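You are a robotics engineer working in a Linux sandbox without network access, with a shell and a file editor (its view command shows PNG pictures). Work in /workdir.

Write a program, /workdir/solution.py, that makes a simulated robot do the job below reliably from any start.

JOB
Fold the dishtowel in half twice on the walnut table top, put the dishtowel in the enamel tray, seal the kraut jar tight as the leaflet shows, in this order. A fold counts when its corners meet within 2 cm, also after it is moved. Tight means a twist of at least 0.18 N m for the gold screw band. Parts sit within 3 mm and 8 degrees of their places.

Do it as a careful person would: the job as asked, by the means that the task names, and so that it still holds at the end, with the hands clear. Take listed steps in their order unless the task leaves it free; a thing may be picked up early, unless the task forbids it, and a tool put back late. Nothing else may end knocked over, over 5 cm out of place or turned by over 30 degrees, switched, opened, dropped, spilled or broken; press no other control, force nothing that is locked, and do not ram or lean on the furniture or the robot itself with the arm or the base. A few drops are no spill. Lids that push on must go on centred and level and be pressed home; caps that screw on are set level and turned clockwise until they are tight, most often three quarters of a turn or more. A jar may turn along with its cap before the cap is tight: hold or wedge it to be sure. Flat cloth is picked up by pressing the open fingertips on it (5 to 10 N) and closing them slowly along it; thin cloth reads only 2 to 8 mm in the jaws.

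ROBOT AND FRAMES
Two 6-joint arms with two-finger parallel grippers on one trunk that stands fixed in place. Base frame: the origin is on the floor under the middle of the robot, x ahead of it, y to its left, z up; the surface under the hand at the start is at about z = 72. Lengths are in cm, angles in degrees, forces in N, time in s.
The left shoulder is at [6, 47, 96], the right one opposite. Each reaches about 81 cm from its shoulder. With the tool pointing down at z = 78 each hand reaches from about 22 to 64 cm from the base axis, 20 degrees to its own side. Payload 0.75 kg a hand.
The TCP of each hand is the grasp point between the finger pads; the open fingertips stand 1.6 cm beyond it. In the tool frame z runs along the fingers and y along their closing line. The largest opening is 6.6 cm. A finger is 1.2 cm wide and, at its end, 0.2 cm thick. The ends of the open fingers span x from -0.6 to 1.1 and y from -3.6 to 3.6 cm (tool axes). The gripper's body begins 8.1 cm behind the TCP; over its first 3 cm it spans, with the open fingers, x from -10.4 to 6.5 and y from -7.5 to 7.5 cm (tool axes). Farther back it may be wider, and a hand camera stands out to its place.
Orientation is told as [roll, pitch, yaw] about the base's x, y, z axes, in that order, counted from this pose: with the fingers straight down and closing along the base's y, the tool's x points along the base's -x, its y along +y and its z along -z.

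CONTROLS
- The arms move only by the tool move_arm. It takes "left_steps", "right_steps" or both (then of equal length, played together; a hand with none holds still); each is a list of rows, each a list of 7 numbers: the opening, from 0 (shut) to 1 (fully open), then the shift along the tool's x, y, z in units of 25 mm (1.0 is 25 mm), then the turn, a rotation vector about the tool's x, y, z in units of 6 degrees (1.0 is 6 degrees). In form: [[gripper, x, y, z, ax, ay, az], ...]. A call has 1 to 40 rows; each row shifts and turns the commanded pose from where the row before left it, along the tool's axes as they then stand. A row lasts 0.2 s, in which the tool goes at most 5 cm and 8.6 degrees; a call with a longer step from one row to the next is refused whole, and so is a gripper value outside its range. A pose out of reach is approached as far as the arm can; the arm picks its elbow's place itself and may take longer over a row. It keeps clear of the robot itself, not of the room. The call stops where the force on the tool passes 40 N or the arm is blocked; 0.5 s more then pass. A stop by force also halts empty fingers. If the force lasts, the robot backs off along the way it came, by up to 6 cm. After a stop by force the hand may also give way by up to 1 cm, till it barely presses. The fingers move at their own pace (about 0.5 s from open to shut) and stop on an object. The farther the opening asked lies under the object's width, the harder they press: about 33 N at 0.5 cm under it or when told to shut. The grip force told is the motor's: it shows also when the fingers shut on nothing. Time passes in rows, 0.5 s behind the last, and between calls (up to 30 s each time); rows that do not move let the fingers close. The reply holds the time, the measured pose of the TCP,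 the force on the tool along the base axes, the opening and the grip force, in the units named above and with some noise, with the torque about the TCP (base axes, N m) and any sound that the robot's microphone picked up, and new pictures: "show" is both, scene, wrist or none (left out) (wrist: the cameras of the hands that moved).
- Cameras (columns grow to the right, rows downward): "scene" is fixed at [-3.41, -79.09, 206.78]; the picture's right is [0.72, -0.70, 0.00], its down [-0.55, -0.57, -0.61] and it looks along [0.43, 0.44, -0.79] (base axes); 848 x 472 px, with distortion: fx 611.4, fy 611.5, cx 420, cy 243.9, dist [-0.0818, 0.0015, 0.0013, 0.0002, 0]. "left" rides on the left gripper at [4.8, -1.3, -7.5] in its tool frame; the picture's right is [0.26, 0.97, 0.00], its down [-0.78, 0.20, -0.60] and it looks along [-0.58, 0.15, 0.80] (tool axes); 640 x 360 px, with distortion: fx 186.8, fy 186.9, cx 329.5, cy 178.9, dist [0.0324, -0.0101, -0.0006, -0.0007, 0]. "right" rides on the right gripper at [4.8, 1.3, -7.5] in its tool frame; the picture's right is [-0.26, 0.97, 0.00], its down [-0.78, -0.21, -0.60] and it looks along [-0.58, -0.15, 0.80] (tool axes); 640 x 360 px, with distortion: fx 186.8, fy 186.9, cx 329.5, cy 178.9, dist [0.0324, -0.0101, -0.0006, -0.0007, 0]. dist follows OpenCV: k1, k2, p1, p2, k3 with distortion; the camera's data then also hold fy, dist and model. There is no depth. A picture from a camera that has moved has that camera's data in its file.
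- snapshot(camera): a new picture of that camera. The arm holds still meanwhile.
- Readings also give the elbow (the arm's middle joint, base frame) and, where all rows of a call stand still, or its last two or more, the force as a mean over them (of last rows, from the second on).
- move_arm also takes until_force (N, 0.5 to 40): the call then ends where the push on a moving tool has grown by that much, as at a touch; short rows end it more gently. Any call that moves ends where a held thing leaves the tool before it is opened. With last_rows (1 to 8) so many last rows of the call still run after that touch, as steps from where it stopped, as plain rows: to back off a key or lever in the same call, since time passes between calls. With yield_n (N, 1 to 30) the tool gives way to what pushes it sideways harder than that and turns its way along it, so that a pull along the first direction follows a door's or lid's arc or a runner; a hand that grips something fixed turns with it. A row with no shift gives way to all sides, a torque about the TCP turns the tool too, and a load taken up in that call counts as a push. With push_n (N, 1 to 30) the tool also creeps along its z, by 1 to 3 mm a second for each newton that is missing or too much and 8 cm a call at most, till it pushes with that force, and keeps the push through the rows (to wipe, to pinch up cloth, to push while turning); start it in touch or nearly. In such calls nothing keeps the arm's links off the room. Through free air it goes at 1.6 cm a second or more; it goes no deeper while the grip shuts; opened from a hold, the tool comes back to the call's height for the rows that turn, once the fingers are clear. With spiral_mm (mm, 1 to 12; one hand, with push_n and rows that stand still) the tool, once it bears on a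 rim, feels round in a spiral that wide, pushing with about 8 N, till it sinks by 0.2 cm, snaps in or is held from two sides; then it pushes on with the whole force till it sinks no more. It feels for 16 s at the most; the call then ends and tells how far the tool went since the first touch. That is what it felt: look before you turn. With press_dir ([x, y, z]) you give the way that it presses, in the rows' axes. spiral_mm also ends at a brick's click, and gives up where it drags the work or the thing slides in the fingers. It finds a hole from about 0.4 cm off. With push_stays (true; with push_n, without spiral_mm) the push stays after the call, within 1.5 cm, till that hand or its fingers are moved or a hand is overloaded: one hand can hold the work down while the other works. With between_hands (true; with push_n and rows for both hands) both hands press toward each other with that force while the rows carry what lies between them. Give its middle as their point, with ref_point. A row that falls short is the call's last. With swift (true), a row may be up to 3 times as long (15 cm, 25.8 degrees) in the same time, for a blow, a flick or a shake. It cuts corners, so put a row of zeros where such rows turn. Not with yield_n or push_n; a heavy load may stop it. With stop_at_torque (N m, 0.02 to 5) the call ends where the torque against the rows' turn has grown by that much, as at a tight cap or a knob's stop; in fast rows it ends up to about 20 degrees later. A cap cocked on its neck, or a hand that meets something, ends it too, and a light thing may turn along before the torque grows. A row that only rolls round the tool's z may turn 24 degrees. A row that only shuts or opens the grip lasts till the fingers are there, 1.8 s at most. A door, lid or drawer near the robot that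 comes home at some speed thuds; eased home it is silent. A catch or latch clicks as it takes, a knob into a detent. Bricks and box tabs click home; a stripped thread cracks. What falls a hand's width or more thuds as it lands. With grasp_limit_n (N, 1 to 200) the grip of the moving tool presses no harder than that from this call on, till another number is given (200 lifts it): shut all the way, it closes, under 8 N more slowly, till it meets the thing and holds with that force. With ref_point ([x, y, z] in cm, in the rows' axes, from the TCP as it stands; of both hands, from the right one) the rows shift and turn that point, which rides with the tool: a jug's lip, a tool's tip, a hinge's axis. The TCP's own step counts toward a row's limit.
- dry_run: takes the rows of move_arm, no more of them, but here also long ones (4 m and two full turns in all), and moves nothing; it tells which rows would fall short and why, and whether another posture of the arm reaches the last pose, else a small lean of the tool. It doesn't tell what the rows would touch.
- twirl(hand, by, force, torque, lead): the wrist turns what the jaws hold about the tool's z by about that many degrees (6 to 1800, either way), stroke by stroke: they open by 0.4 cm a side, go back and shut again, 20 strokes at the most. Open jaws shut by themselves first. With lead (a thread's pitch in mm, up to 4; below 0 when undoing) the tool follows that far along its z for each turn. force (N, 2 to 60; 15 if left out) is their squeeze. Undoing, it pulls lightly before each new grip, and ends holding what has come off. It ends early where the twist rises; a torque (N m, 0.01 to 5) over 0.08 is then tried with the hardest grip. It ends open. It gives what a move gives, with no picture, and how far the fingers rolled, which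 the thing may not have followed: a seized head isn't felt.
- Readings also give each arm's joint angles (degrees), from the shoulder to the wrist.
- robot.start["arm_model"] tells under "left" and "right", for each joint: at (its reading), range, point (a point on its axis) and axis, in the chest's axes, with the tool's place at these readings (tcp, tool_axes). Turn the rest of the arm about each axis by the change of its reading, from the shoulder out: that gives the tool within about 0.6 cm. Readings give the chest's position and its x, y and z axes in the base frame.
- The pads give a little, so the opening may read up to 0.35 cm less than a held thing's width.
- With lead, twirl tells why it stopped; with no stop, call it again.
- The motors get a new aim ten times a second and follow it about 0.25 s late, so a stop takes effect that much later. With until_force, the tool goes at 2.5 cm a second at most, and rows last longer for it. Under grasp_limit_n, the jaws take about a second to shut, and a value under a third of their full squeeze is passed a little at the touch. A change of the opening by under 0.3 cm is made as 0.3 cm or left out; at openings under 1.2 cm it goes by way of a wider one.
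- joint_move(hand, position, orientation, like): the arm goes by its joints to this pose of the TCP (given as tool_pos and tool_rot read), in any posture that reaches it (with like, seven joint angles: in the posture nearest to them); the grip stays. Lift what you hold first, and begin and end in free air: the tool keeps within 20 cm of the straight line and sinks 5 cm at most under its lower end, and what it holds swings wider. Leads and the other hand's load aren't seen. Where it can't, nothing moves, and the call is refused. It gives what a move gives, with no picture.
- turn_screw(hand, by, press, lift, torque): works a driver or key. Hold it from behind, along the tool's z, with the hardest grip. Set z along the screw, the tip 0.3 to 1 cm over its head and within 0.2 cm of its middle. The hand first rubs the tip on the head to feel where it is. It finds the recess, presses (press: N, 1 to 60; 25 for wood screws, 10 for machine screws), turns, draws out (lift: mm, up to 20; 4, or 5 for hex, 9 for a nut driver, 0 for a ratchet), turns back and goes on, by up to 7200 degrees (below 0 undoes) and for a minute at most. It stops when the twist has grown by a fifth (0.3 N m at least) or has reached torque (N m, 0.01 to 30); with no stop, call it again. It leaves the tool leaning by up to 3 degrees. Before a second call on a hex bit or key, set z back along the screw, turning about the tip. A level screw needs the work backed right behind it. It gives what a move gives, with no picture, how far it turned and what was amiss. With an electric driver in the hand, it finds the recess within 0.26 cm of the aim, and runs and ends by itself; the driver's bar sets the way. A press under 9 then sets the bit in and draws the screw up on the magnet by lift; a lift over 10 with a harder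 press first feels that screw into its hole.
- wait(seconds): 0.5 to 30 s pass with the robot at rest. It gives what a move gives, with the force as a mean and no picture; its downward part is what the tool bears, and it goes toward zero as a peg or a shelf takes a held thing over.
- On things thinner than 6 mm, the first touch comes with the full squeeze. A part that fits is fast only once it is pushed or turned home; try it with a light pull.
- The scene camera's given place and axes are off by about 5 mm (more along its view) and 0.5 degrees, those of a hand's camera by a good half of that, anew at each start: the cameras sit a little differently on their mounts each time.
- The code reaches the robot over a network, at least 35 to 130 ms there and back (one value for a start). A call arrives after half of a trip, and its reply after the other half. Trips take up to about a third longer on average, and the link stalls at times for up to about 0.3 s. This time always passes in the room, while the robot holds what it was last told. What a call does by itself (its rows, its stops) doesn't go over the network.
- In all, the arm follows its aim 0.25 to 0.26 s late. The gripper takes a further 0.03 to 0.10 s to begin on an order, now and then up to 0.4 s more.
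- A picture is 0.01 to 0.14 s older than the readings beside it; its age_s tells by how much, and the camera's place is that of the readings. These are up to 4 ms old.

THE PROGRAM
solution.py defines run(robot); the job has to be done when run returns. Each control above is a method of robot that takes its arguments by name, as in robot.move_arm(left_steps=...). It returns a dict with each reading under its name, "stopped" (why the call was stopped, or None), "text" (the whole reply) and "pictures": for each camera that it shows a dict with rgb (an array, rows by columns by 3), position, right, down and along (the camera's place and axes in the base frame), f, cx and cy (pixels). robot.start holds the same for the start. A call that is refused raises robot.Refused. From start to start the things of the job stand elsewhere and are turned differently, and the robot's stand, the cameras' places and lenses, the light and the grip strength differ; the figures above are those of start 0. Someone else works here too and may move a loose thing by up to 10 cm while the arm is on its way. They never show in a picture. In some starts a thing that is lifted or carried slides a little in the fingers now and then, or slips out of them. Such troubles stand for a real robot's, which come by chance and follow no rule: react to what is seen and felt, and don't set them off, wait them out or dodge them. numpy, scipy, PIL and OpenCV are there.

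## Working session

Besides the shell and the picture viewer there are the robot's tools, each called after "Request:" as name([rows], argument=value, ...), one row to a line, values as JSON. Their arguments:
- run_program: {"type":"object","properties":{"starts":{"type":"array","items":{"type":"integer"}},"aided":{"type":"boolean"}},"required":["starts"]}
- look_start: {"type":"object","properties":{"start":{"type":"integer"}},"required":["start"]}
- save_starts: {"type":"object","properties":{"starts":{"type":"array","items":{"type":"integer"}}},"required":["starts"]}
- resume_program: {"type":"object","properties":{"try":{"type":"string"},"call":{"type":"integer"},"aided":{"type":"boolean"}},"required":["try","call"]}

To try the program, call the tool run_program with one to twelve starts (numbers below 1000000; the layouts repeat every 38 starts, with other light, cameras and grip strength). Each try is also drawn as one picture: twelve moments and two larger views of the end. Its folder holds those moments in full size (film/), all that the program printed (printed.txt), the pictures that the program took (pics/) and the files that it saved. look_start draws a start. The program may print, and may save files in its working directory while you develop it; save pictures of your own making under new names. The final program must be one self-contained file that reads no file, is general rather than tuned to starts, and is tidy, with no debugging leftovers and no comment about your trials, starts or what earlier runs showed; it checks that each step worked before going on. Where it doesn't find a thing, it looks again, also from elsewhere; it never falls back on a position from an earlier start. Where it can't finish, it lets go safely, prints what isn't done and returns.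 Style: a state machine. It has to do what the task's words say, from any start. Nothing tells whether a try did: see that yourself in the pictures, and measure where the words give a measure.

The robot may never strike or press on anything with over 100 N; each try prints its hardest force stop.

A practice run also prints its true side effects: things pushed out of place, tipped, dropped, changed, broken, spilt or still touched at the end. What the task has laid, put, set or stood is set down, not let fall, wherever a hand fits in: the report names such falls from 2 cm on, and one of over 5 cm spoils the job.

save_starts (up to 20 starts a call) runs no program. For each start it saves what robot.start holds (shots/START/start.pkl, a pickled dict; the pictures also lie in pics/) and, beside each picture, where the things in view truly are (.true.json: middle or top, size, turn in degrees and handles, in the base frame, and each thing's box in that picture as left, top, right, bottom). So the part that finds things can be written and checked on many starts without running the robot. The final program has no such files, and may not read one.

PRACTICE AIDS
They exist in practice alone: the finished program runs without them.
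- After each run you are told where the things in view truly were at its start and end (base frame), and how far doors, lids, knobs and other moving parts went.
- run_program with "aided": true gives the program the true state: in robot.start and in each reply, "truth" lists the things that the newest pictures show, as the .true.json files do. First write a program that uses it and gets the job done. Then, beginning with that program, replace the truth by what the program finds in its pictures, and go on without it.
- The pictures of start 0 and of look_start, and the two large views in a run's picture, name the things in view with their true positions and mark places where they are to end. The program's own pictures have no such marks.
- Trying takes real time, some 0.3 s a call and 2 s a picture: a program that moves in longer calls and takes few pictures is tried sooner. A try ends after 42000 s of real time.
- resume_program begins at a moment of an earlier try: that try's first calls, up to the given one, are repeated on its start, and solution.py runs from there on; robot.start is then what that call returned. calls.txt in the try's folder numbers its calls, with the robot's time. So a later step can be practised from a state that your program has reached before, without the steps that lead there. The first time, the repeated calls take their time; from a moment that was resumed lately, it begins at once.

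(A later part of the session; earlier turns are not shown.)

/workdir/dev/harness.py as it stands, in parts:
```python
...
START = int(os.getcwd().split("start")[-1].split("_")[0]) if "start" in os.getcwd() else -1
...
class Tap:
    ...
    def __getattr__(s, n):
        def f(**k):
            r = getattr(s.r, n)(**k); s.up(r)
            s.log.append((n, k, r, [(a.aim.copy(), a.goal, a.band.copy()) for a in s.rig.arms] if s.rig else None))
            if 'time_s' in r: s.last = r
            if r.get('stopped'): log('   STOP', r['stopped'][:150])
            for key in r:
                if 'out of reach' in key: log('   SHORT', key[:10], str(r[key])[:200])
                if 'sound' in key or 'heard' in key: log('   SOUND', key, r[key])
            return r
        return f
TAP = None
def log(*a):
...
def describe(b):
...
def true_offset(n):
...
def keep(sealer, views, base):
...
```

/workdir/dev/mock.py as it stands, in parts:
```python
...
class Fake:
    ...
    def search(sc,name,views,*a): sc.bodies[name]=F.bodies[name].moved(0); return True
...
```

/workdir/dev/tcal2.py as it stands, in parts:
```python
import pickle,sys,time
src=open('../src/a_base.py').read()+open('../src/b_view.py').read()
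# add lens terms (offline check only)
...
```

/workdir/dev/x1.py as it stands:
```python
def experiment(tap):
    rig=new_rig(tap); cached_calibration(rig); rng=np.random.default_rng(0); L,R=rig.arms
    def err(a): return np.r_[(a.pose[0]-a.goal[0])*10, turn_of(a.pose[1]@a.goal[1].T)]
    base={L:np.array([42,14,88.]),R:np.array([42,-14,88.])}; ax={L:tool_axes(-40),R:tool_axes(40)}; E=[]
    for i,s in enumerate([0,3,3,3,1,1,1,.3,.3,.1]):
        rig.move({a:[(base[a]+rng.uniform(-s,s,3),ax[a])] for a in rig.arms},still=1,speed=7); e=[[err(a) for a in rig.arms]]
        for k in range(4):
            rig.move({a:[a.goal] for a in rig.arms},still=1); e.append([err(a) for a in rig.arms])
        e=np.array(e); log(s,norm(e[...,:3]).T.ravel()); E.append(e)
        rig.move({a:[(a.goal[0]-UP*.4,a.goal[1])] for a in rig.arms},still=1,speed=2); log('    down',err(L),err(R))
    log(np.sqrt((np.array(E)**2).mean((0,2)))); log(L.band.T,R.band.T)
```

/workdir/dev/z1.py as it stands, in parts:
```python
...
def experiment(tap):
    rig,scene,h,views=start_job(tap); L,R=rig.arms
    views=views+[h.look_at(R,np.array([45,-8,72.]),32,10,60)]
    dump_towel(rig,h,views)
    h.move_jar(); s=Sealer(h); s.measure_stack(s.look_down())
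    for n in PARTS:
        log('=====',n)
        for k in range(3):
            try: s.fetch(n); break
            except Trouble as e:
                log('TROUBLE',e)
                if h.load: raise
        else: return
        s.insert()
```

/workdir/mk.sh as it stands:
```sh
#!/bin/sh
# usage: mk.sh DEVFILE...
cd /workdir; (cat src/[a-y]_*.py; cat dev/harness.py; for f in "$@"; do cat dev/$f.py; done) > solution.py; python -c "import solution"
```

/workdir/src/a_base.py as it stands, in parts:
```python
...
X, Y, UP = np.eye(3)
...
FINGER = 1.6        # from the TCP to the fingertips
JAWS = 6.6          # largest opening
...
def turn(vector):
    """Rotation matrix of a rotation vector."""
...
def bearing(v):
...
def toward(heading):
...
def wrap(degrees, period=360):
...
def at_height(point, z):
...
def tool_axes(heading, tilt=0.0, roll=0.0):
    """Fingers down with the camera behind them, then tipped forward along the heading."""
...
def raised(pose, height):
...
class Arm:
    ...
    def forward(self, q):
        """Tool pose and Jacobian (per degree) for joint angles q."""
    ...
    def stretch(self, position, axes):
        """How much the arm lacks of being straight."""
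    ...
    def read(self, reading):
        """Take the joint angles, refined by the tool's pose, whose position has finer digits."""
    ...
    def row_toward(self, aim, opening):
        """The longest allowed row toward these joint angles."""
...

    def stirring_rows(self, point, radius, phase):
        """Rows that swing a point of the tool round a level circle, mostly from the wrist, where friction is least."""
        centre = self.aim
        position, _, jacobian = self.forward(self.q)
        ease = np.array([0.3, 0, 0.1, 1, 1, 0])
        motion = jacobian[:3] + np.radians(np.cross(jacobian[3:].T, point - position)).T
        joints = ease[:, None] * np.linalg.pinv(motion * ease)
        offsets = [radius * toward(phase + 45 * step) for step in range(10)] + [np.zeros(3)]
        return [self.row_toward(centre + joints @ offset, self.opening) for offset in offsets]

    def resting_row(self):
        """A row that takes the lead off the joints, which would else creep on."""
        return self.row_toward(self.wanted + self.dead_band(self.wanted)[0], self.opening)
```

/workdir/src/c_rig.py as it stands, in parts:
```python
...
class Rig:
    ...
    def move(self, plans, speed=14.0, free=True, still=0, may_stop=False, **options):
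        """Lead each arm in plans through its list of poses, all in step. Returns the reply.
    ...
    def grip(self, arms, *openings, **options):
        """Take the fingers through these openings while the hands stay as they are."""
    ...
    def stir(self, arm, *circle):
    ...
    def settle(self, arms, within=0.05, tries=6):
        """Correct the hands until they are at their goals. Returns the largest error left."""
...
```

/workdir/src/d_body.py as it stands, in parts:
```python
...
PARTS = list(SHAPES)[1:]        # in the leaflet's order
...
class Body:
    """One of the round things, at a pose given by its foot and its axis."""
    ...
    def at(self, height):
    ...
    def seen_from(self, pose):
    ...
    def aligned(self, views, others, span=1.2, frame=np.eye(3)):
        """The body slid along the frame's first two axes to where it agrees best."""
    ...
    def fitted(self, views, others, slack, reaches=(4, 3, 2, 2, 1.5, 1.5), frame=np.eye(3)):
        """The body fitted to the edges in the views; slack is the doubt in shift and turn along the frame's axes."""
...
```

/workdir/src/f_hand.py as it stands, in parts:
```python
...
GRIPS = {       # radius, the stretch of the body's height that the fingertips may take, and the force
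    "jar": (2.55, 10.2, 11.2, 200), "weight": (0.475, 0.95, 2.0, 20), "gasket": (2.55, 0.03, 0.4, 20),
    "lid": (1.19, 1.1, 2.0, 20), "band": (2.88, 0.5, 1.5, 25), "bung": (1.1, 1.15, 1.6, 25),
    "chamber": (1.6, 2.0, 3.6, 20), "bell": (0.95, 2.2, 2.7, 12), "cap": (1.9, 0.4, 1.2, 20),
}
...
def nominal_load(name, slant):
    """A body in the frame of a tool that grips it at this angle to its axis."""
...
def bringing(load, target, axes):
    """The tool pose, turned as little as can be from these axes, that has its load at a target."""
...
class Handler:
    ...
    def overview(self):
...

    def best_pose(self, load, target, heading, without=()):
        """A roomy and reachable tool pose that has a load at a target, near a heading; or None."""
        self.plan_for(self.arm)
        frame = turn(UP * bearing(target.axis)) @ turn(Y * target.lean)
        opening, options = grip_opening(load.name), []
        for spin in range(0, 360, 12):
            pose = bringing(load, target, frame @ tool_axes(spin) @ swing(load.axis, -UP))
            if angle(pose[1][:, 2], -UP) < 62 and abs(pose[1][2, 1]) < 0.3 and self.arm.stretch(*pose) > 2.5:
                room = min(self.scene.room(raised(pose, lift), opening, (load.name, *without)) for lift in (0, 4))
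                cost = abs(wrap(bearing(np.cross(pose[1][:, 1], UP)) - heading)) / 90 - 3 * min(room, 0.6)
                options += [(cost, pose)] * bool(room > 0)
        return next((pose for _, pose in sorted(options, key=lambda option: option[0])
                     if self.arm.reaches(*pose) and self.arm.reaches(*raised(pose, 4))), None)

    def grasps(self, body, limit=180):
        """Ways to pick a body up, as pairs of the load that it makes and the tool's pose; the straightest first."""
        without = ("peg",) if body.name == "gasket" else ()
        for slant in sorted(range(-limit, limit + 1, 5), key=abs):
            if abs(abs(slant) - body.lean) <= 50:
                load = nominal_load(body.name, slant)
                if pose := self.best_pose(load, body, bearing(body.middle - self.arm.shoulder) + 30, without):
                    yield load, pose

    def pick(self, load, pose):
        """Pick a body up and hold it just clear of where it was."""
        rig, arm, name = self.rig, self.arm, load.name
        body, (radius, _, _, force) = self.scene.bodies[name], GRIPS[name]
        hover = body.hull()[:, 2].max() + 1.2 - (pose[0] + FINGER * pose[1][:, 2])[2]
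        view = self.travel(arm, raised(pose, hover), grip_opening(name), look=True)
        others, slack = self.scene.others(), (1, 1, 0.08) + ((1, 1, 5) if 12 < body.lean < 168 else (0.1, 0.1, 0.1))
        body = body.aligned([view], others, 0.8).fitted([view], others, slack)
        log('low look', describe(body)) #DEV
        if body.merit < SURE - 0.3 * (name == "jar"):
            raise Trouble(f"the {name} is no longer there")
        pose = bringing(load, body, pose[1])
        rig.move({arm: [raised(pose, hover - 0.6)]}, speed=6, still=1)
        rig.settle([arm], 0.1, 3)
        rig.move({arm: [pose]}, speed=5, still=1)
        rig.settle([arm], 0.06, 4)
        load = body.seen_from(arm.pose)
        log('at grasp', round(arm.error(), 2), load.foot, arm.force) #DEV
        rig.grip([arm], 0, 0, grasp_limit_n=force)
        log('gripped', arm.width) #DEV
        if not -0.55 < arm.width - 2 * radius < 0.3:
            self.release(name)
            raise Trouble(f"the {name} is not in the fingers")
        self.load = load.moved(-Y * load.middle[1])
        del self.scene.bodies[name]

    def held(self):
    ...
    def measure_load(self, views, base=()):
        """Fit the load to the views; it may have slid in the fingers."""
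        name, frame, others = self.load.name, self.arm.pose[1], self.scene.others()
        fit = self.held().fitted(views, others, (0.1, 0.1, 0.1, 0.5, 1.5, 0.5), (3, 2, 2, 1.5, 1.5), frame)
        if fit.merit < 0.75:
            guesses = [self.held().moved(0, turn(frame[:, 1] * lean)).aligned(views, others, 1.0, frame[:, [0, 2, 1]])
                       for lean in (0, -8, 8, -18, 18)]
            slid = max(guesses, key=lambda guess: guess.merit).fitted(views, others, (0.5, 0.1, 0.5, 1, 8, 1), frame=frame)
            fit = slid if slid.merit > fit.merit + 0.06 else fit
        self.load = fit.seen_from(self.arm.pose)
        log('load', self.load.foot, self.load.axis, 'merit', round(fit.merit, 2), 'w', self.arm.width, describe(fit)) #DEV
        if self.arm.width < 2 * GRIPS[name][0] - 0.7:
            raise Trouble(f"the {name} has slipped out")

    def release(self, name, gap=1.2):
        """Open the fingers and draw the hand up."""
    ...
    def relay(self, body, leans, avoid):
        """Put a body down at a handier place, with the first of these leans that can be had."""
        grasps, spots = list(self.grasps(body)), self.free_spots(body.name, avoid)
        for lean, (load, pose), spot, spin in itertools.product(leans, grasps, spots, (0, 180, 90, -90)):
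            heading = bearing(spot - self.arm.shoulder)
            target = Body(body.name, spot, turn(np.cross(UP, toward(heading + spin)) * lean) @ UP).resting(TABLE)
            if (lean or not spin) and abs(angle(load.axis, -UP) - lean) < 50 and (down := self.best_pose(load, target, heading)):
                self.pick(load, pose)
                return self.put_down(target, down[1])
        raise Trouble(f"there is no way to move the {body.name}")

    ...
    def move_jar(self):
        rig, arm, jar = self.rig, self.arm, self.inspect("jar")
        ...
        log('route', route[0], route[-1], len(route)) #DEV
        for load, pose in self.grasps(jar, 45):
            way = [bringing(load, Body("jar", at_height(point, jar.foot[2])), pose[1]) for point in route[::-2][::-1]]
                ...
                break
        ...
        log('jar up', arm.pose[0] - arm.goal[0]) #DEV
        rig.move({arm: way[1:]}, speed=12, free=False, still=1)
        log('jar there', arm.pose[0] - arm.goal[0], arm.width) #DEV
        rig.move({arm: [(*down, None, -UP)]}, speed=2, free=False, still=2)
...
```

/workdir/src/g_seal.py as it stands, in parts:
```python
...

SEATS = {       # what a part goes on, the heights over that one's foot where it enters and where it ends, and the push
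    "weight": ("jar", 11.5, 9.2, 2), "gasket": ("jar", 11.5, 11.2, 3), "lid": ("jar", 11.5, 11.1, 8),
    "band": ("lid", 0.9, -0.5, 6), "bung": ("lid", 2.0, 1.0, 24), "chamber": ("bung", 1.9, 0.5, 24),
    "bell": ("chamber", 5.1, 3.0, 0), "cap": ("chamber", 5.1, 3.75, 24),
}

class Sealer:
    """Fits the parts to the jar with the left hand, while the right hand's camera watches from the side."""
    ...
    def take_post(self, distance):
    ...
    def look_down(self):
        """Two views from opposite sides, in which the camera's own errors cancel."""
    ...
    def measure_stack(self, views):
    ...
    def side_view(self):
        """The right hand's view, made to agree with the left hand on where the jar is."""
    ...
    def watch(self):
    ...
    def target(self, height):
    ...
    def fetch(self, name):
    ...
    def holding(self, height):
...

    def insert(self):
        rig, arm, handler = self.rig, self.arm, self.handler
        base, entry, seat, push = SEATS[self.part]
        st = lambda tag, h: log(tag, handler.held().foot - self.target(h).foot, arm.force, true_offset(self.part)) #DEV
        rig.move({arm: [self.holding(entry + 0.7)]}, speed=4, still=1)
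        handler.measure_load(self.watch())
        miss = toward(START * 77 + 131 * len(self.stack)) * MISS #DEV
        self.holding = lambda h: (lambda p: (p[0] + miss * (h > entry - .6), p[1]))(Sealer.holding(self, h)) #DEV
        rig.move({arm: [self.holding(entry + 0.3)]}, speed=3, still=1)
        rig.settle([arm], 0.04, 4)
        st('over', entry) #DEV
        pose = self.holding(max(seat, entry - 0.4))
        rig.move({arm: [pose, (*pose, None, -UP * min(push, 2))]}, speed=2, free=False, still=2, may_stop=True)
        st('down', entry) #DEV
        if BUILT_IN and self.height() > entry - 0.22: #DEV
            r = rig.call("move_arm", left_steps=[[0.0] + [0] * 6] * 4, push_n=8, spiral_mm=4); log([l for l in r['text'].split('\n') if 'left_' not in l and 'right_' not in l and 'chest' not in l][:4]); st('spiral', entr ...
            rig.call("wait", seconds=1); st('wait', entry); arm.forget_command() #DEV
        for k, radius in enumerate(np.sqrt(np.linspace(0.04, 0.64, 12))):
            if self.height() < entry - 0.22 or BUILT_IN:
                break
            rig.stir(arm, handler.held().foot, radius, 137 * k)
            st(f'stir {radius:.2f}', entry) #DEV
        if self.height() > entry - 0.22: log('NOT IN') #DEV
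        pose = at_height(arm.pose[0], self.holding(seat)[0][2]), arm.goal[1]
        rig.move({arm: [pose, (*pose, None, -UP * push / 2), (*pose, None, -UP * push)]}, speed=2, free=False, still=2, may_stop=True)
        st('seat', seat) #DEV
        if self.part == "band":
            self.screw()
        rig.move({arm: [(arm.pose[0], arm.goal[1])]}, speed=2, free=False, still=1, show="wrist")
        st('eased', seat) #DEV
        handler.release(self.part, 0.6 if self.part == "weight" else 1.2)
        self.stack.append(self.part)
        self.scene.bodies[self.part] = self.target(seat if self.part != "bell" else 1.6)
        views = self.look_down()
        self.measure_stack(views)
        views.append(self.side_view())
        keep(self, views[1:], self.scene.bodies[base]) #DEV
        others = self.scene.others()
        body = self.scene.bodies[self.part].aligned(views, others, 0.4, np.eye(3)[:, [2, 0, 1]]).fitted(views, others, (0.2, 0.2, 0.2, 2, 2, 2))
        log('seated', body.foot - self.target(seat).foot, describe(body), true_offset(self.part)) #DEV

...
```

View /workdir/v/a.png

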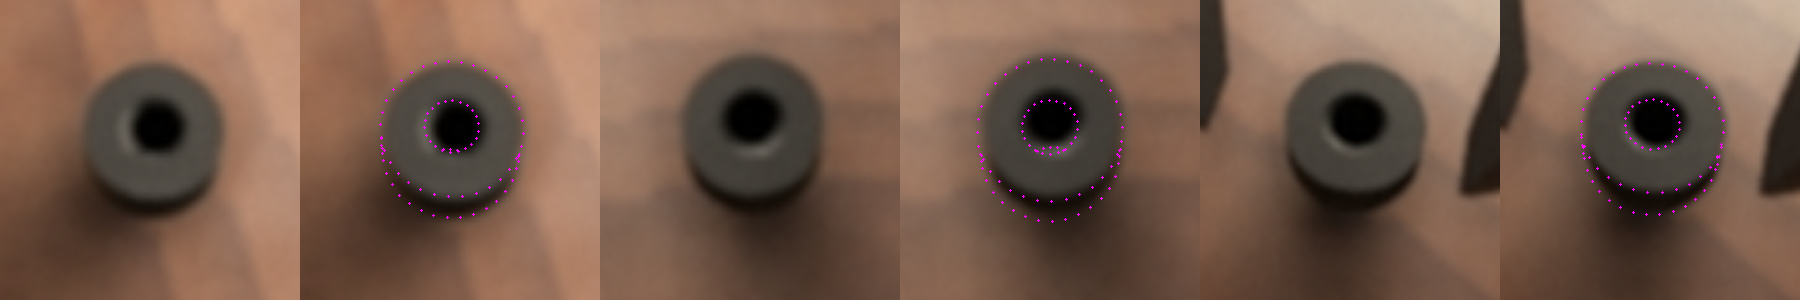

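```bash
cd /workdir
python - <<'E'
def sub(f,a,b,n=1):
    s=open(f).read(); assert a in s,(f,a); open(f,'w').write(s.replace(a,b) if n==0 else s.replace(a,b,n))
a='src/a_base.py'
s=open(a).read(); i=s.index('    def stirring_rows'); j=s.index('    def resting_row')
s=s[:i]+'''    def stirring_rows(self, point, shift, radius, phase):
        """Rows that shift a point of the tool and swing it out and back in a level spiral.

        The motion comes mostly from the wrist, so that the big joints keep pressing down.
        """
        position, _, jacobian = self.forward(self.q)
        ease = np.array([0.3, 0, 0.1, 1, 1, 0])
        motion = jacobian[:3] + np.radians(np.cross(jacobian[3:].T, point - position)).T
        joints = ease[:, None] * np.linalg.pinv(motion * ease)
        centre = self.aim + joints @ shift
        offsets = [radius * np.sin(np.pi * step / 18) ** 0.6 * toward(phase + 55 * step) for step in range(1, 18)]
        return [self.row_toward(centre + joints @ offset, self.opening) for offset in offsets + [np.zeros(3)]]

'''+s[j:]
open(a,'w').write(s)
f='src/f_hand.py'
sub(f,'''    "jar": (2.55, 10.2, 11.2, 200), "weight": (0.475, 0.95, 2.0, 20), "gasket": (2.55, 0.03, 0.4, 20),
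    "lid": (1.19, 1.1, 2.0, 20), "band": (2.88, 0.5, 1.5, 25), "bung": (1.1, 1.15, 1.6, 25),
    "chamber": (1.6, 2.0, 3.6, 20), "bell": (0.95, 2.2, 2.7, 12), "cap": (1.9, 0.4, 1.2, 20),''',
'''    "jar": (2.55, 10.2, 11.2, 200), "weight": (0.475, 0.95, 2.0, 20), "gasket": (2.55, 0.13, 0.4, 14),
    "lid": (1.19, 1.1, 2.0, 20), "band": (2.88, 0.5, 1.5, 200), "bung": (1.1, 1.15, 1.6, 12),
    "chamber": (1.6, 2.0, 3.6, 16), "bell": (0.95, 2.2, 2.7, 10), "cap": (1.9, 0.4, 1.2, 14),''')
sub(f,'''                cost = abs(wrap(bearing(np.cross(pose[1][:, 1], UP)) - heading)) / 90 - 3 * min(room, 0.6)
''','''                cost = abs(wrap(bearing(np.cross(pose[1][:, 1], UP)) - heading)) / 90 - 3 * min(room, 0.6)
                cost += self.strain(load, pose) / 4
''')
sub(f,'''    def best_pose(self''','''    def strain(self, load, pose):
        """By how much the arm is too straight: there its friction reads as a force that stops it."""
        return max(0, (11 if load.name == "jar" else 5.5) - self.arm.stretch(*pose))

    def best_pose(self''')
s=open(f).read(); i=s.index('    def grasps('); j=s.index('    def pick(')
s=s[:i]+'''    def grasps(self, body, limit=180):
        """Ways to pick a body up, as pairs of the load that it makes and the tool's pose; the best first."""
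        without, found = ("peg",) if body.name == "gasket" else (), []
        for slant in sorted({*range(-180, 181, 10), -15, -5, 5, 15}):
            if abs(slant) <= limit and abs(abs(slant) - body.lean) <= 50:
                load = nominal_load(body.name, slant)
                if pose := self.best_pose(load, body, bearing(body.middle - self.arm.shoulder) + 30, without):
                    found.append((abs(slant) + 7 * self.strain(load, pose), load, pose))
        return [grasp[1:] for grasp in sorted(found, key=lambda grasp: grasp[0])]

'''+s[j:]
open(f,'w').write(s)
sub(f,"rig.settle([arm], 0.1, 3)","rig.settle([arm], 0.15, 2)")
sub(f,"rig.settle([arm], 0.06, 4)","rig.settle([arm], 0.08, 3)")
sub(f,"if not -0.55 < arm.width - 2 * radius < 0.3:","if not radius < arm.width < 2 * radius + 0.3:")
sub(f,"if self.arm.width < 2 * GRIPS[name][0] - 0.7:","if self.arm.width < GRIPS[name][0]:")
sub(f,"list(self.grasps(body)),","self.grasps(body),")
sub(f,"self.grasps(jar, 45)","self.grasps(jar, 50)")
sub(f,"speed=12, free=False, still=1)\n        log('jar there', arm.pose[0] - arm.goal[0], arm.width)","speed=9, free=False, still=1)\n        log('jar there', arm.pose[0] - arm.goal[0], arm.width, arm.force)")
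g='src/g_seal.py'
s=open(g).read(); i=s.index('    def insert(')
s=s[:i]+'''    def insert(self):
        """Lower the part onto its place and stir it about until it sinks in."""
        rig, arm, handler = self.rig, self.arm, self.handler
        _, entry, depth, _ = SEATS[self.part]
        st = lambda tag, h: log(tag, handler.held().foot - self.target(h).foot, arm.force, true_offset(self.part)) #DEV
        rig.move({arm: [self.holding(entry + 0.7)]}, speed=4, still=1)
        handler.measure_load(self.watch())
        rig.move({arm: [self.holding(entry + 0.25)]}, speed=3, still=1)
        rig.settle([arm], 0.05, 4)
        st('over', entry) #DEV
        pose = self.holding(entry - min(depth, 0.25))
        rig.move({arm: [pose, (*pose, None, -UP * 1.5 * bool(depth))]}, speed=2, free=False, still=2)
        st('down', entry) #DEV
        for k, radius in enumerate(np.linspace(0.25, 0.7, 8)):
            if self.height() < entry - 0.2 or not depth:
                break
            foot = handler.held().foot
            rig.stir(arm, foot, 0.7 * at_height(self.target(0).foot - foot, 0), radius, 137 * k)
            st(f'stir {radius:.2f}', entry) #DEV
        if self.height() > entry - 0.2 and depth: log('NOT IN') #DEV
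        if depth:
            pose = at_height(arm.pose[0], self.holding(entry - depth)[0][2]), arm.goal[1]
            push = {"weight": 1.5, "bell": 0}.get(self.part, 7)
            rig.move({arm: [pose, (*pose, None, -UP * push)]}, speed=2, free=False, still=2)
            st('sunk', entry) #DEV

    def let_go(self):
        self.rig.move({self.arm: [(self.arm.pose[0], self.arm.goal[1])]}, speed=2, free=False, still=1)
        self.handler.release(self.part, 0.6 if self.part == "weight" else 1.2)
        self.scene.bodies[self.part] = self.target(SEATS[self.part][3])

    def upright(self, point, spin=0):
        """The pose of a vertical tool with its fingertips at a point."""
        return point + UP * FINGER, tool_axes(bearing(point - self.arm.shoulder) + spin)

    def centre(self):
        """Squeeze the part together with the neck, which is just as wide, so that it drops into place."""
        rig, arm, jar = self.rig, self.arm, self.scene.bodies["jar"]
        rig.move({arm: [(*self.upright(jar.at(14.5), 35), JAWS)]}, still=1)
        for spin in (35, 95, 155):
            rig.move({arm: [self.upright(jar.at(10.4), spin)]}, speed=10, still=1)
            rig.settle([arm], 0.15, 1)
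            rig.grip([arm], 0, 0, grasp_limit_n=14)
            log('squeezed', arm.width, true_offset(self.part)) #DEV
            rig.grip([arm], JAWS)
        rig.move({arm: [raised(arm.goal, 4)]}, speed=10)
        log('centred', true_offset(self.part)) #DEV

    def press_home(self):
        """Push the part in with the fingertips on its top."""
        rig, arm = self.rig, self.arm
        height, opening = {"bung": (1.9, 0.9), "chamber": (4.5, 0), "cap": (1.58, 1.2)}[self.part]
        pose = self.upright(self.scene.bodies[self.part].at(height), 40)
        rig.move({arm: [(*raised(pose, 3.5), opening), raised(pose, 1.6)]}, speed=8, still=1)
        rig.settle([arm], 0.08, 3)
        rig.move({arm: [pose, (*pose, None, -UP * 3)]}, speed=3, free=False, still=1, may_stop=True)
        log('touch', arm.pose[0] - pose[0], arm.force, true_offset(self.part)) #DEV
        for push in (8, 14, 20, 26, 31):
            if not rig.stopped:
                rig.move({arm: [(*pose, None, -UP * push)]}, free=False, still=2, may_stop=True)
                log('push', push, arm.pose[0] - pose[0], arm.force, true_offset(self.part)) #DEV
        rig.move({arm: [(*pose, None, -UP * 10)] * (not rig.stopped) + [pose, raised(pose, 3)]}, speed=6, free=False)

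    def screw(self):
        """Turn the band clockwise, stroke by stroke, pressing the jar to the table so that it holds."""
        rig, arm, handler = self.rig, self.arm, self.handler
        self.take_post(28)
        for stroke in range(3):
            for part in range(6):
                room = min(arm.q[5] + 160, 60)
                if room < 15:
                    break
                band = Body("band", at_height(self.target(0).foot, handler.held().foot[2]))
                axes = arm.goal[1]
                way = [(*bringing(handler.load, band, turn(-UP * room * t) @ axes), None, -UP * PUSH) for t in np.linspace(0, 1, 5)]
                rig.move({arm: way}, speed=12, free=False, may_stop=True, stop_at_torque=TORQUE)
                log('screw', round(arm.q[5]), round(self.height(), 2), arm.torque, round(arm.aim[5] - arm.q[5], 2), arm.force, TAP.T['gold screw band']['yaw'], TAP.T['kraut jar']['yaw'], true_offset('band')) #DEV
            if stroke == 2:
                break
            rig.move({arm: [(arm.pose[0], arm.goal[1])]}, speed=2, free=False, still=1)
            rig.grip([arm], JAWS, JAWS)
            pose = self.upright(self.target(0.3).foot, 155)
            rig.move({arm: [raised(arm.goal, 2.5), raised(pose, 2.5), pose]}, speed=12, still=1)
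            rig.settle([arm], 0.1, 3)
            rig.grip([arm], 0, 0, grasp_limit_n=200)
            handler.load = self.target(-0.4).seen_from(arm.pose)

    def fit(self, name):
        self.fetch(name)
        self.insert()
        if name == "band":
            self.screw()
        self.let_go()
        log('let go', true_offset(name)) #DEV
        if name in ("gasket", "lid"):
            self.centre()
        if name in ("bung", "chamber", "cap"):
            self.press_home()
        self.stack.append(name)
        views = self.look_down()
        self.measure_stack(views)
        self.take_post(22)
        views.append(self.side_view())
        keep(self, views[1:], self.scene.bodies[SEATS[name][0]]) #DEV
        others = self.scene.others()
        body = self.scene.bodies[name].aligned(views, others, 0.4, np.eye(3)[:, [2, 0, 1]]).fitted(views, others, (0.2, 0.2, 0.2, 2, 2, 2))
        log('seated', body.foot - self.target(SEATS[name][3]).foot, describe(body), true_offset(name)) #DEV
'''
i=s.index('SEATS = {'); j=s.index('class Sealer')
s=s[:i]+'''SEATS = {       # what a part goes on, the height over that one's foot where it enters, how far it is led in, where it ends
    "weight": ("jar", 11.5, 2.3, 9.2), "gasket": ("jar", 11.5, 0, 11.2), "lid": ("jar", 11.5, 0, 11.1),
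    "band": ("lid", 0.9, 1.0, -0.5), "bung": ("lid", 2.0, 1.0, 1.0), "chamber": ("bung", 1.9, 1.4, 0.5),
    "bell": ("chamber", 5.1, 2.1, 1.6), "cap": ("chamber", 5.1, 1.35, 3.75),
}


'''+s[j:]
open(g,'w').write(s)
z='dev/z1.py'
s=open(z).read(); s="PUSH,TORQUE={0:(12,.3),3:(16,.3),6:(16,.5),4:(20,.4)}.get(START,(16,.35))\n"+s.split('\n',1)[1]
i=s.index("    h.move_jar()")
s=s[:i]+'''    for k in range(4):
        try: h.move_jar(); break
        except Trouble as e:
            log('TROUBLE',e); h.release('jar')
    s=Sealer(h); s.measure_stack(s.look_down())
    for n in PARTS:
        log('=====',n)
        for k in range(3):
            try: s.fit(n); break
            except Trouble as e:
                log('TROUBLE',e)
                if h.load:
                    if L.width>.3: raise
                    h.load=None; scene.search(n,h.overview())
        else: return
'''
open(z,'w').write(s)
sub('dev/harness.py',"""                if 'sound' in key or 'heard' in key: log('   SOUND', key, r[key])
""","""                if any(w in key for w in ('sound', 'heard', 'click', 'microphone')): log('   SOUND', key, r[key])
""")
E
./mk.sh z1; cd dev; OMP_NUM_THREADS=1 timeout 500 python mock.py "[0,6,1,11]"; grep -e grasp -e TROUBLE /tmp/mock0.txt /tmp/mock6.txt | cut -c1-100 | head -12
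```

```text
0 ok t594 calls 296 pics 86 cpu 20 jar [40. 13.] room (-4.2, 74, 'hand 3', 'gasket') bad 0 [] picks 9 
6 ok t602 calls 297 pics 86 cpu 20 jar [36.  8.] room (-4.2, 85, 'hand 3', 'jar') bad 0 [] picks 9 
1 ok t686 calls 335 pics 101 cpu 20 jar [40.  7.] room (-4.2, 139, 'hand 3', 'jar') bad 0 [] picks 12 
11 ok t614 calls 297 pics 86 cpu 19 jar [30.  4.] room (-4.2, 85, 'hand 3', 'weight') bad 0 [] picks 9 
/tmp/mock0.txt:[22 t52] at grasp 0.0 [7.25 0.   9.38] [0. 0. 0.]
/tmp/mock0.txt:[37 t91] at grasp 0.0 [-0.   -0.    2.55] [0. 0. 0.]
/tmp/mock0.txt:[61 t141] at grasp 0.0 [-0.68 -0.    1.69] [0. 0. 0.]
/tmp/mock0.txt:[96 t207] at grasp 0.0 [-0.  -0.   2.7] [0. 0. 0.]
/tmp/mock0.txt:[131 t272] at grasp 0.0 [-0.  -0.   2.1] [0. 0. 0.]
/tmp/mock0.txt:[181 t395] at grasp 0.0 [-0.   -0.    2.75] [0. 0. 0.]
/tmp/mock0.txt:[213 t450] at grasp 0.0 [-0.   0.   3.6] [0. 0. 0.]
/tmp/mock0.txt:[245 t506] at grasp 0.0 [ 0.29 -0.    3.84] [0. 0. 0.]
/tmp/mock0.txt:[269 t552] at grasp 0.0 [-0. -0.  2.] [0. 0. 0.]
/tmp/mock6.txt:[22 t52] at grasp 0.0 [ 5.74 -0.   10.45] [0. 0. 0.]
/tmp/mock6.txt:[37 t91] at grasp 0.0 [-0.   -0.    2.55] [0. 0. 0.]
/tmp/mock6.txt:[61 t138] at grasp 0.0 [-0.   -0.    1.73] [0. 0. 0.]
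```

```bash
cd /workdir; sed -i 's/take_post(22)/take_post(25)/; /self.take_post(28)/d' src/g_seal.py; python - <<'E'
s=open('/workdir/src/g_seal.py').read()
s=s.replace("        self.take_post(25)\n        views.append","        views.append")
open('/workdir/src/g_seal.py','w').write(s)
E
./mk.sh z1
```

```text
(no output)
```

Request:
run_program(starts=[0,3,4,6,10], aided=true)

```text
start 0: the program ran to its end; ended at 445 s after 206 calls; force stops 2, the hardest at 43 N; side effects: kraut band is still touched; picture: runs/023_start0/film.png
truly, at the start (base frame, cm): dishtowel middle [50.9, -5.1, 72.1], its own corners [[35.7, 15.8, 72.1], [35.7, -24.4, 72.1], [65.5, -25.4, 72.1], [65.4, 14.9, 72.1]], 100% lying open; walnut table top top [64.0, -3.0, 72.0], turned -90.0 degrees; enamel tray top [62.4, -41.7, 72.4], turned -114.0 degrees; kraut jar middle [67.7, 20.4, 77.7], turned 87.0 degrees; stoneware pickle weight middle [48.4, 36.5, 73.0], turned -60.0 degrees; orange jar gasket middle [68.4, 36.6, 74.4], turned -96.0 degrees; white airlock lid middle [50.7, 22.9, 73.0], turned -70.0 degrees; black rubber bung middle [50.1, 29.0, 72.9], turned 98.0 degrees; clear airlock chamber middle [40.1, 34.4, 74.5], turned 155.0 degrees; green airlock bell middle [57.9, 23.4, 73.5], turned -62.0 degrees; gold screw band middle [53.5, 51.2, 72.9], turned 62.0 degrees; red airlock cap middle [41.9, 31.6, 72.8], turned -80.0 degrees
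truly, at the end (base frame, cm): dishtowel middle [49.9, -43.8, 73.5], its own corners [[33.5, -27.6, 72.1], [43.3, -58.8, 72.1], [48.7, -47.7, 73.4], [61.3, -25.5, 73.4]], 65% lying open; walnut table top top [64.0, -3.0, 72.0], turned -90.0 degrees; enamel tray top [62.4, -41.7, 72.4], turned -114.0 degrees; kraut jar middle [39.7, 14.5, 77.8], turned 26.0 degrees; stoneware pickle weight middle [39.8, 14.5, 82.2], turned -137.0 degrees; white airlock lid middle [39.8, 14.4, 84.1], turned -141.0 degrees; black rubber bung middle [50.1, 29.0, 72.9], turned 98.0 degrees; clear airlock chamber middle [40.1, 34.4, 74.5], turned 155.0 degrees; green airlock bell middle [57.9, 23.4, 73.5], turned -62.0 degrees; gold screw band middle [39.7, 14.5, 83.4], turned -109.0 degrees; red airlock cap middle [41.9, 31.6, 72.8], turned -80.0 degrees; airlock parts board middle [62.4, 37.3, 73.5], turned -96.0 degrees; kraut jar leaflet middle [85.0, 5.3, 85.3], turned -86.0 degrees
 File "solution.py", line 637, in move
    raise Trouble("a move was cut short: " + self.stopped)
<run_path>.Trouble: a move was cut short: stopped in row 3 (left hand): the force on the tool passed its limit at 43 N (the readings are from after the stop); the commanded pose is now the measured one

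start 3: the program ran to its end; ended at 408 s after 195 calls; force stops 1, the hardest at 40 N; side effects: none; picture: runs/023_start3/film.png
truly, at the start (base frame, cm): dishtowel middle [45.9, -0.1, 72.1], its own corners [[30.7, 20.8, 72.1], [30.7, -19.4, 72.1], [60.5, -20.4, 72.1], [60.4, 19.9, 72.1]], 100% lying open; walnut table top top [59.0, 2.0, 72.0], turned -90.0 degrees; enamel tray top [50.7, -34.0, 72.4], turned -96.0 degrees; kraut jar middle [51.0, 30.5, 77.7], turned 166.0 degrees; stoneware pickle weight middle [61.9, 26.5, 73.0], turned 3.0 degrees; orange jar gasket middle [57.7, 45.5, 74.4], turned -96.0 degrees; white airlock lid middle [37.8, 30.6, 73.0], turned 128.0 degrees; black rubber bung middle [65.6, 43.7, 72.9], turned 84.0 degrees; clear airlock chamber middle [51.9, 51.9, 74.5], turned 129.0 degrees; green airlock bell middle [69.7, 31.0, 73.5], turned -70.0 degrees; gold screw band middle [33.9, 46.8, 72.9], turned -153.0 degrees; red airlock cap middle [29.0, 31.0, 72.8], turned -39.0 degrees; airlock parts board middle [51.7, 46.2, 73.5], turned -96.0 degrees; enamel tray middle [50.7, -34.0, 73.2], turned -96.0 degrees
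truly, at the end (base frame, cm): dishtowel middle [48.7, -33.5, 73.7], its own corners [[30.9, -18.8, 72.1], [45.8, -43.1, 73.6], [47.2, -39.6, 72.5], [60.1, -14.8, 72.1]], 66% lying open; walnut table top top [59.0, 2.0, 72.0], turned -90.0 degrees; enamel tray top [50.7, -34.0, 72.4], turned -96.0 degrees; kraut jar middle [41.1, 17.3, 77.9], turned -6.0 degrees; stoneware pickle weight middle [41.3, 17.3, 82.3], turned 154.0 degrees; white airlock lid middle [41.4, 17.3, 84.3], turned -44.0 degrees; black rubber bung middle [65.6, 43.7, 72.9], turned 84.0 degrees; clear airlock chamber middle [51.9, 51.9, 74.5], turned 129.0 degrees; green airlock bell middle [69.7, 31.0, 73.5], turned -70.0 degrees; gold screw band middle [41.3, 17.3, 84.0], turned 75.0 degrees; red airlock cap middle [29.0, 31.0, 72.8], turned -39.0 degrees; airlock parts board middle [51.7, 46.2, 73.5], turned -96.0 degrees; kraut jar leaflet middle [77.6, 4.2, 85.3], turned -92.0 degrees; enamel tray middle [50.7, -34.0, 73.2], turned -96.0 degrees
 File "solution.py", line 637, in move
    raise Trouble("a move was cut short: " + self.stopped)
<run_path>.Trouble: a move was cut short: stopped in row 3 (left hand): the force on the tool passed its limit at 40 N (the readings are from after the stop); the commanded pose is now the measured one

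start 4: the program ran to its end; ended at 721 s after 348 calls; force stops 4, the hardest at 49 N; side effects: none; picture: runs/023_start4/film.png
truly, at the start (base frame, cm): dishtowel middle [45.9, -0.1, 72.1], its own corners [[30.7, 20.8, 72.1], [30.7, -19.4, 72.1], [60.5, -20.4, 72.1], [60.4, 19.9, 72.1]], 100% lying open; walnut table top top [59.0, 2.0, 72.0], turned -90.0 degrees; enamel tray top [53.2, -38.2, 72.4], turned -89.0 degrees; kraut jar middle [56.6, 25.5, 77.7], turned -81.0 degrees; stoneware pickle weight middle [52.5, 33.8, 73.0], turned -3.0 degrees; orange jar gasket middle [54.8, 43.5, 74.4], turned -103.0 degrees; white airlock lid middle [45.5, 31.3, 73.0], turned -146.0 degrees; black rubber bung middle [62.1, 48.4, 72.9], turned -80.0 degrees; clear airlock chamber middle [25.9, 31.7, 74.5], turned 35.0 degrees; green airlock bell middle [66.7, 26.1, 73.5], turned 24.0 degrees; gold screw band middle [35.3, 25.6, 72.9], turned -27.0 degrees; red airlock cap middle [34.6, 40.8, 72.8], turned 49.0 degrees; airlock parts board middle [49.0, 44.8, 73.5], turned -103.0 degrees
truly, at the end (base frame, cm): dishtowel middle [48.4, -38.2, 73.5], its own corners [[30.4, -23.0, 72.1], [46.4, -46.4, 72.6], [46.1, -43.9, 72.5], [59.8, -19.3, 72.1]], 68% lying open; walnut table top top [59.0, 2.0, 72.0], turned -90.0 degrees; kraut jar middle [32.1, 9.8, 76.0], turned 37.0 degrees; stoneware pickle weight middle [29.3, 13.4, 75.9], turned 32.0 degrees; orange jar gasket middle [28.6, 14.3, 76.0], turned 37.0 degrees; white airlock lid middle [28.1, 15.1, 75.9], turned 43.0 degrees; black rubber bung middle [54.7, 34.6, 73.1], turned -127.0 degrees; clear airlock chamber middle [37.0, 22.2, 73.6], turned -125.0 degrees; green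 airlock bell middle [88.7, 57.5, 73.0], turned 47.0 degrees; gold screw band middle [28.5, 14.5, 76.0], turned 37.0 degrees; red airlock cap middle [40.2, 13.5, 72.8], turned 173.0 degrees; airlock parts board middle [49.0, 44.8, 73.5], turned -103.0 degrees; enamel tray middle [53.2, -38.2, 73.2], turned -89.0 degrees; kraut jar leaflet middle [78.2, -3.0, 85.3], turned -98.0 degrees

start 6: the program ran to its end; ended at 745 s after 351 calls; force stops 0; side effects: kraut cap on the floor; picture: runs/023_start6/film.png
truly, at the start (base frame, cm): dishtowel middle [46.9, -5.9, 72.1], its own corners [[30.7, 14.3, 72.1], [32.5, -25.8, 72.1], [62.2, -25.6, 72.1], [60.4, 14.6, 72.1]], 100% lying open; walnut table top top [59.0, -3.0, 72.0], turned -90.0 degrees; enamel tray top [43.9, -43.5, 72.4], turned -79.0 degrees; kraut jar middle [60.3, 21.4, 77.7], turned -77.0 degrees; stoneware pickle weight middle [38.5, 21.3, 73.0], turned -180.0 degrees; orange jar gasket middle [56.0, 38.3, 74.4], turned -87.0 degrees; white airlock lid middle [49.0, 20.5, 73.0], turned -34.0 degrees; black rubber bung middle [44.9, 28.9, 72.9], turned 150.0 degrees; clear airlock chamber middle [33.4, 28.0, 74.5], turned -162.0 degrees; green airlock bell middle [51.1, 46.0, 73.5], turned 124.0 degrees; gold screw band middle [31.7, 35.8, 72.9], turned 151.0 degrees; red airlock cap middle [64.4, 34.2, 72.8], turned 137.0 degrees; airlock parts board middle [50.0, 38.0, 73.5], turned -87.0 degrees
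truly, at the end (base frame, cm): dishtowel middle [43.4, -45.5, 73.8], its own corners [[29.1, -30.4, 72.1], [47.7, -51.8, 72.7], [48.9, -46.7, 72.5], [52.7, -28.4, 72.2]], 54% lying open; walnut table top top [59.0, -3.0, 72.0], turned -90.0 degrees; enamel tray top [43.9, -43.5, 72.4], turned -79.0 degrees; kraut jar middle [34.1, 3.8, 77.7], turned 72.0 degrees; stoneware pickle weight middle [34.1, 3.8, 82.2], turned -31.0 degrees; white airlock lid middle [34.2, 3.9, 84.1], turned 102.0 degrees; black rubber bung middle [37.5, 24.5, 72.9], turned -133.0 degrees; clear airlock chamber middle [43.1, 15.7, 73.6], turned -29.0 degrees; green airlock bell middle [61.5, 14.2, 73.0], turned 16.0 degrees; gold screw band middle [34.1, 3.8, 83.3], turned -163.0 degrees; red airlock cap middle [-2.2, 25.6, 2.0], turned 79.0 degrees; enamel tray middle [43.9, -43.5, 73.2], turned -79.0 degrees; airlock parts board middle [50.0, 38.0, 73.5], turned -87.0 degrees

start 10: the program ran to its end; ended at 759 s after 366 calls; force stops 3, the hardest at 41 N; side effects: none; picture: runs/023_start10/film.png
truly, at the start (base frame, cm): dishtowel middle [45.9, -10.1, 72.1], its own corners [[30.7, 10.8, 72.1], [30.7, -29.4, 72.1], [60.5, -30.4, 72.1], [60.4, 9.9, 72.1]], 100% lying open; walnut table top top [59.0, -8.0, 72.0], turned -90.0 degrees; enamel tray top [50.4, -49.0, 72.4], turned -66.0 degrees; kraut jar middle [44.1, 16.7, 77.7], turned -30.0 degrees; stoneware pickle weight middle [53.8, 22.5, 73.0], turned 139.0 degrees; orange jar gasket middle [59.9, 33.3, 74.4], turned -89.0 degrees; white airlock lid middle [26.7, 32.0, 73.0], turned 91.0 degrees; black rubber bung middle [58.6, 40.2, 72.9], turned 90.0 degrees; clear airlock chamber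 middle [39.6, 26.2, 74.5], turned -128.0 degrees; green airlock bell middle [62.0, 44.8, 73.5], turned 84.0 degrees; gold screw band middle [31.3, 17.8, 72.9], turned 173.0 degrees; red airlock cap middle [35.8, 36.4, 72.8], turned -174.0 degrees; airlock parts board middle [53.9, 33.2, 73.5], turned -89.0 degrees
truly, at the end (base frame, cm): dishtowel middle [48.7, -53.0, 74.1], its own corners [[37.3, -38.7, 74.4], [40.9, -58.1, 72.5], [50.8, -48.8, 72.5], [56.7, -35.8, 72.5]], 41% lying open; walnut table top top [59.0, -8.0, 72.0], turned -90.0 degrees; enamel tray top [50.4, -49.0, 72.4], turned -66.0 degrees; kraut jar middle [46.1, 13.7, 77.7], turned 100.0 degrees; stoneware pickle weight middle [46.0, 13.6, 82.2], turned -75.0 degrees; white airlock lid middle [46.1, 13.6, 84.1], turned -132.0 degrees; black rubber bung middle [46.1, 13.6, 85.0], turned 77.0 degrees; clear airlock chamber middle [46.1, 13.6, 86.8], turned -124.0 degrees; gold screw band middle [46.1, 13.7, 83.3], turned -80.0 degrees; red airlock cap middle [46.1, 13.6, 89.5], turned 170.0 degrees; airlock parts board middle [53.9, 33.2, 73.5], turned -89.0 degrees; kraut jar leaflet middle [81.3, -2.4, 85.3], turned -92.0 degrees
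```

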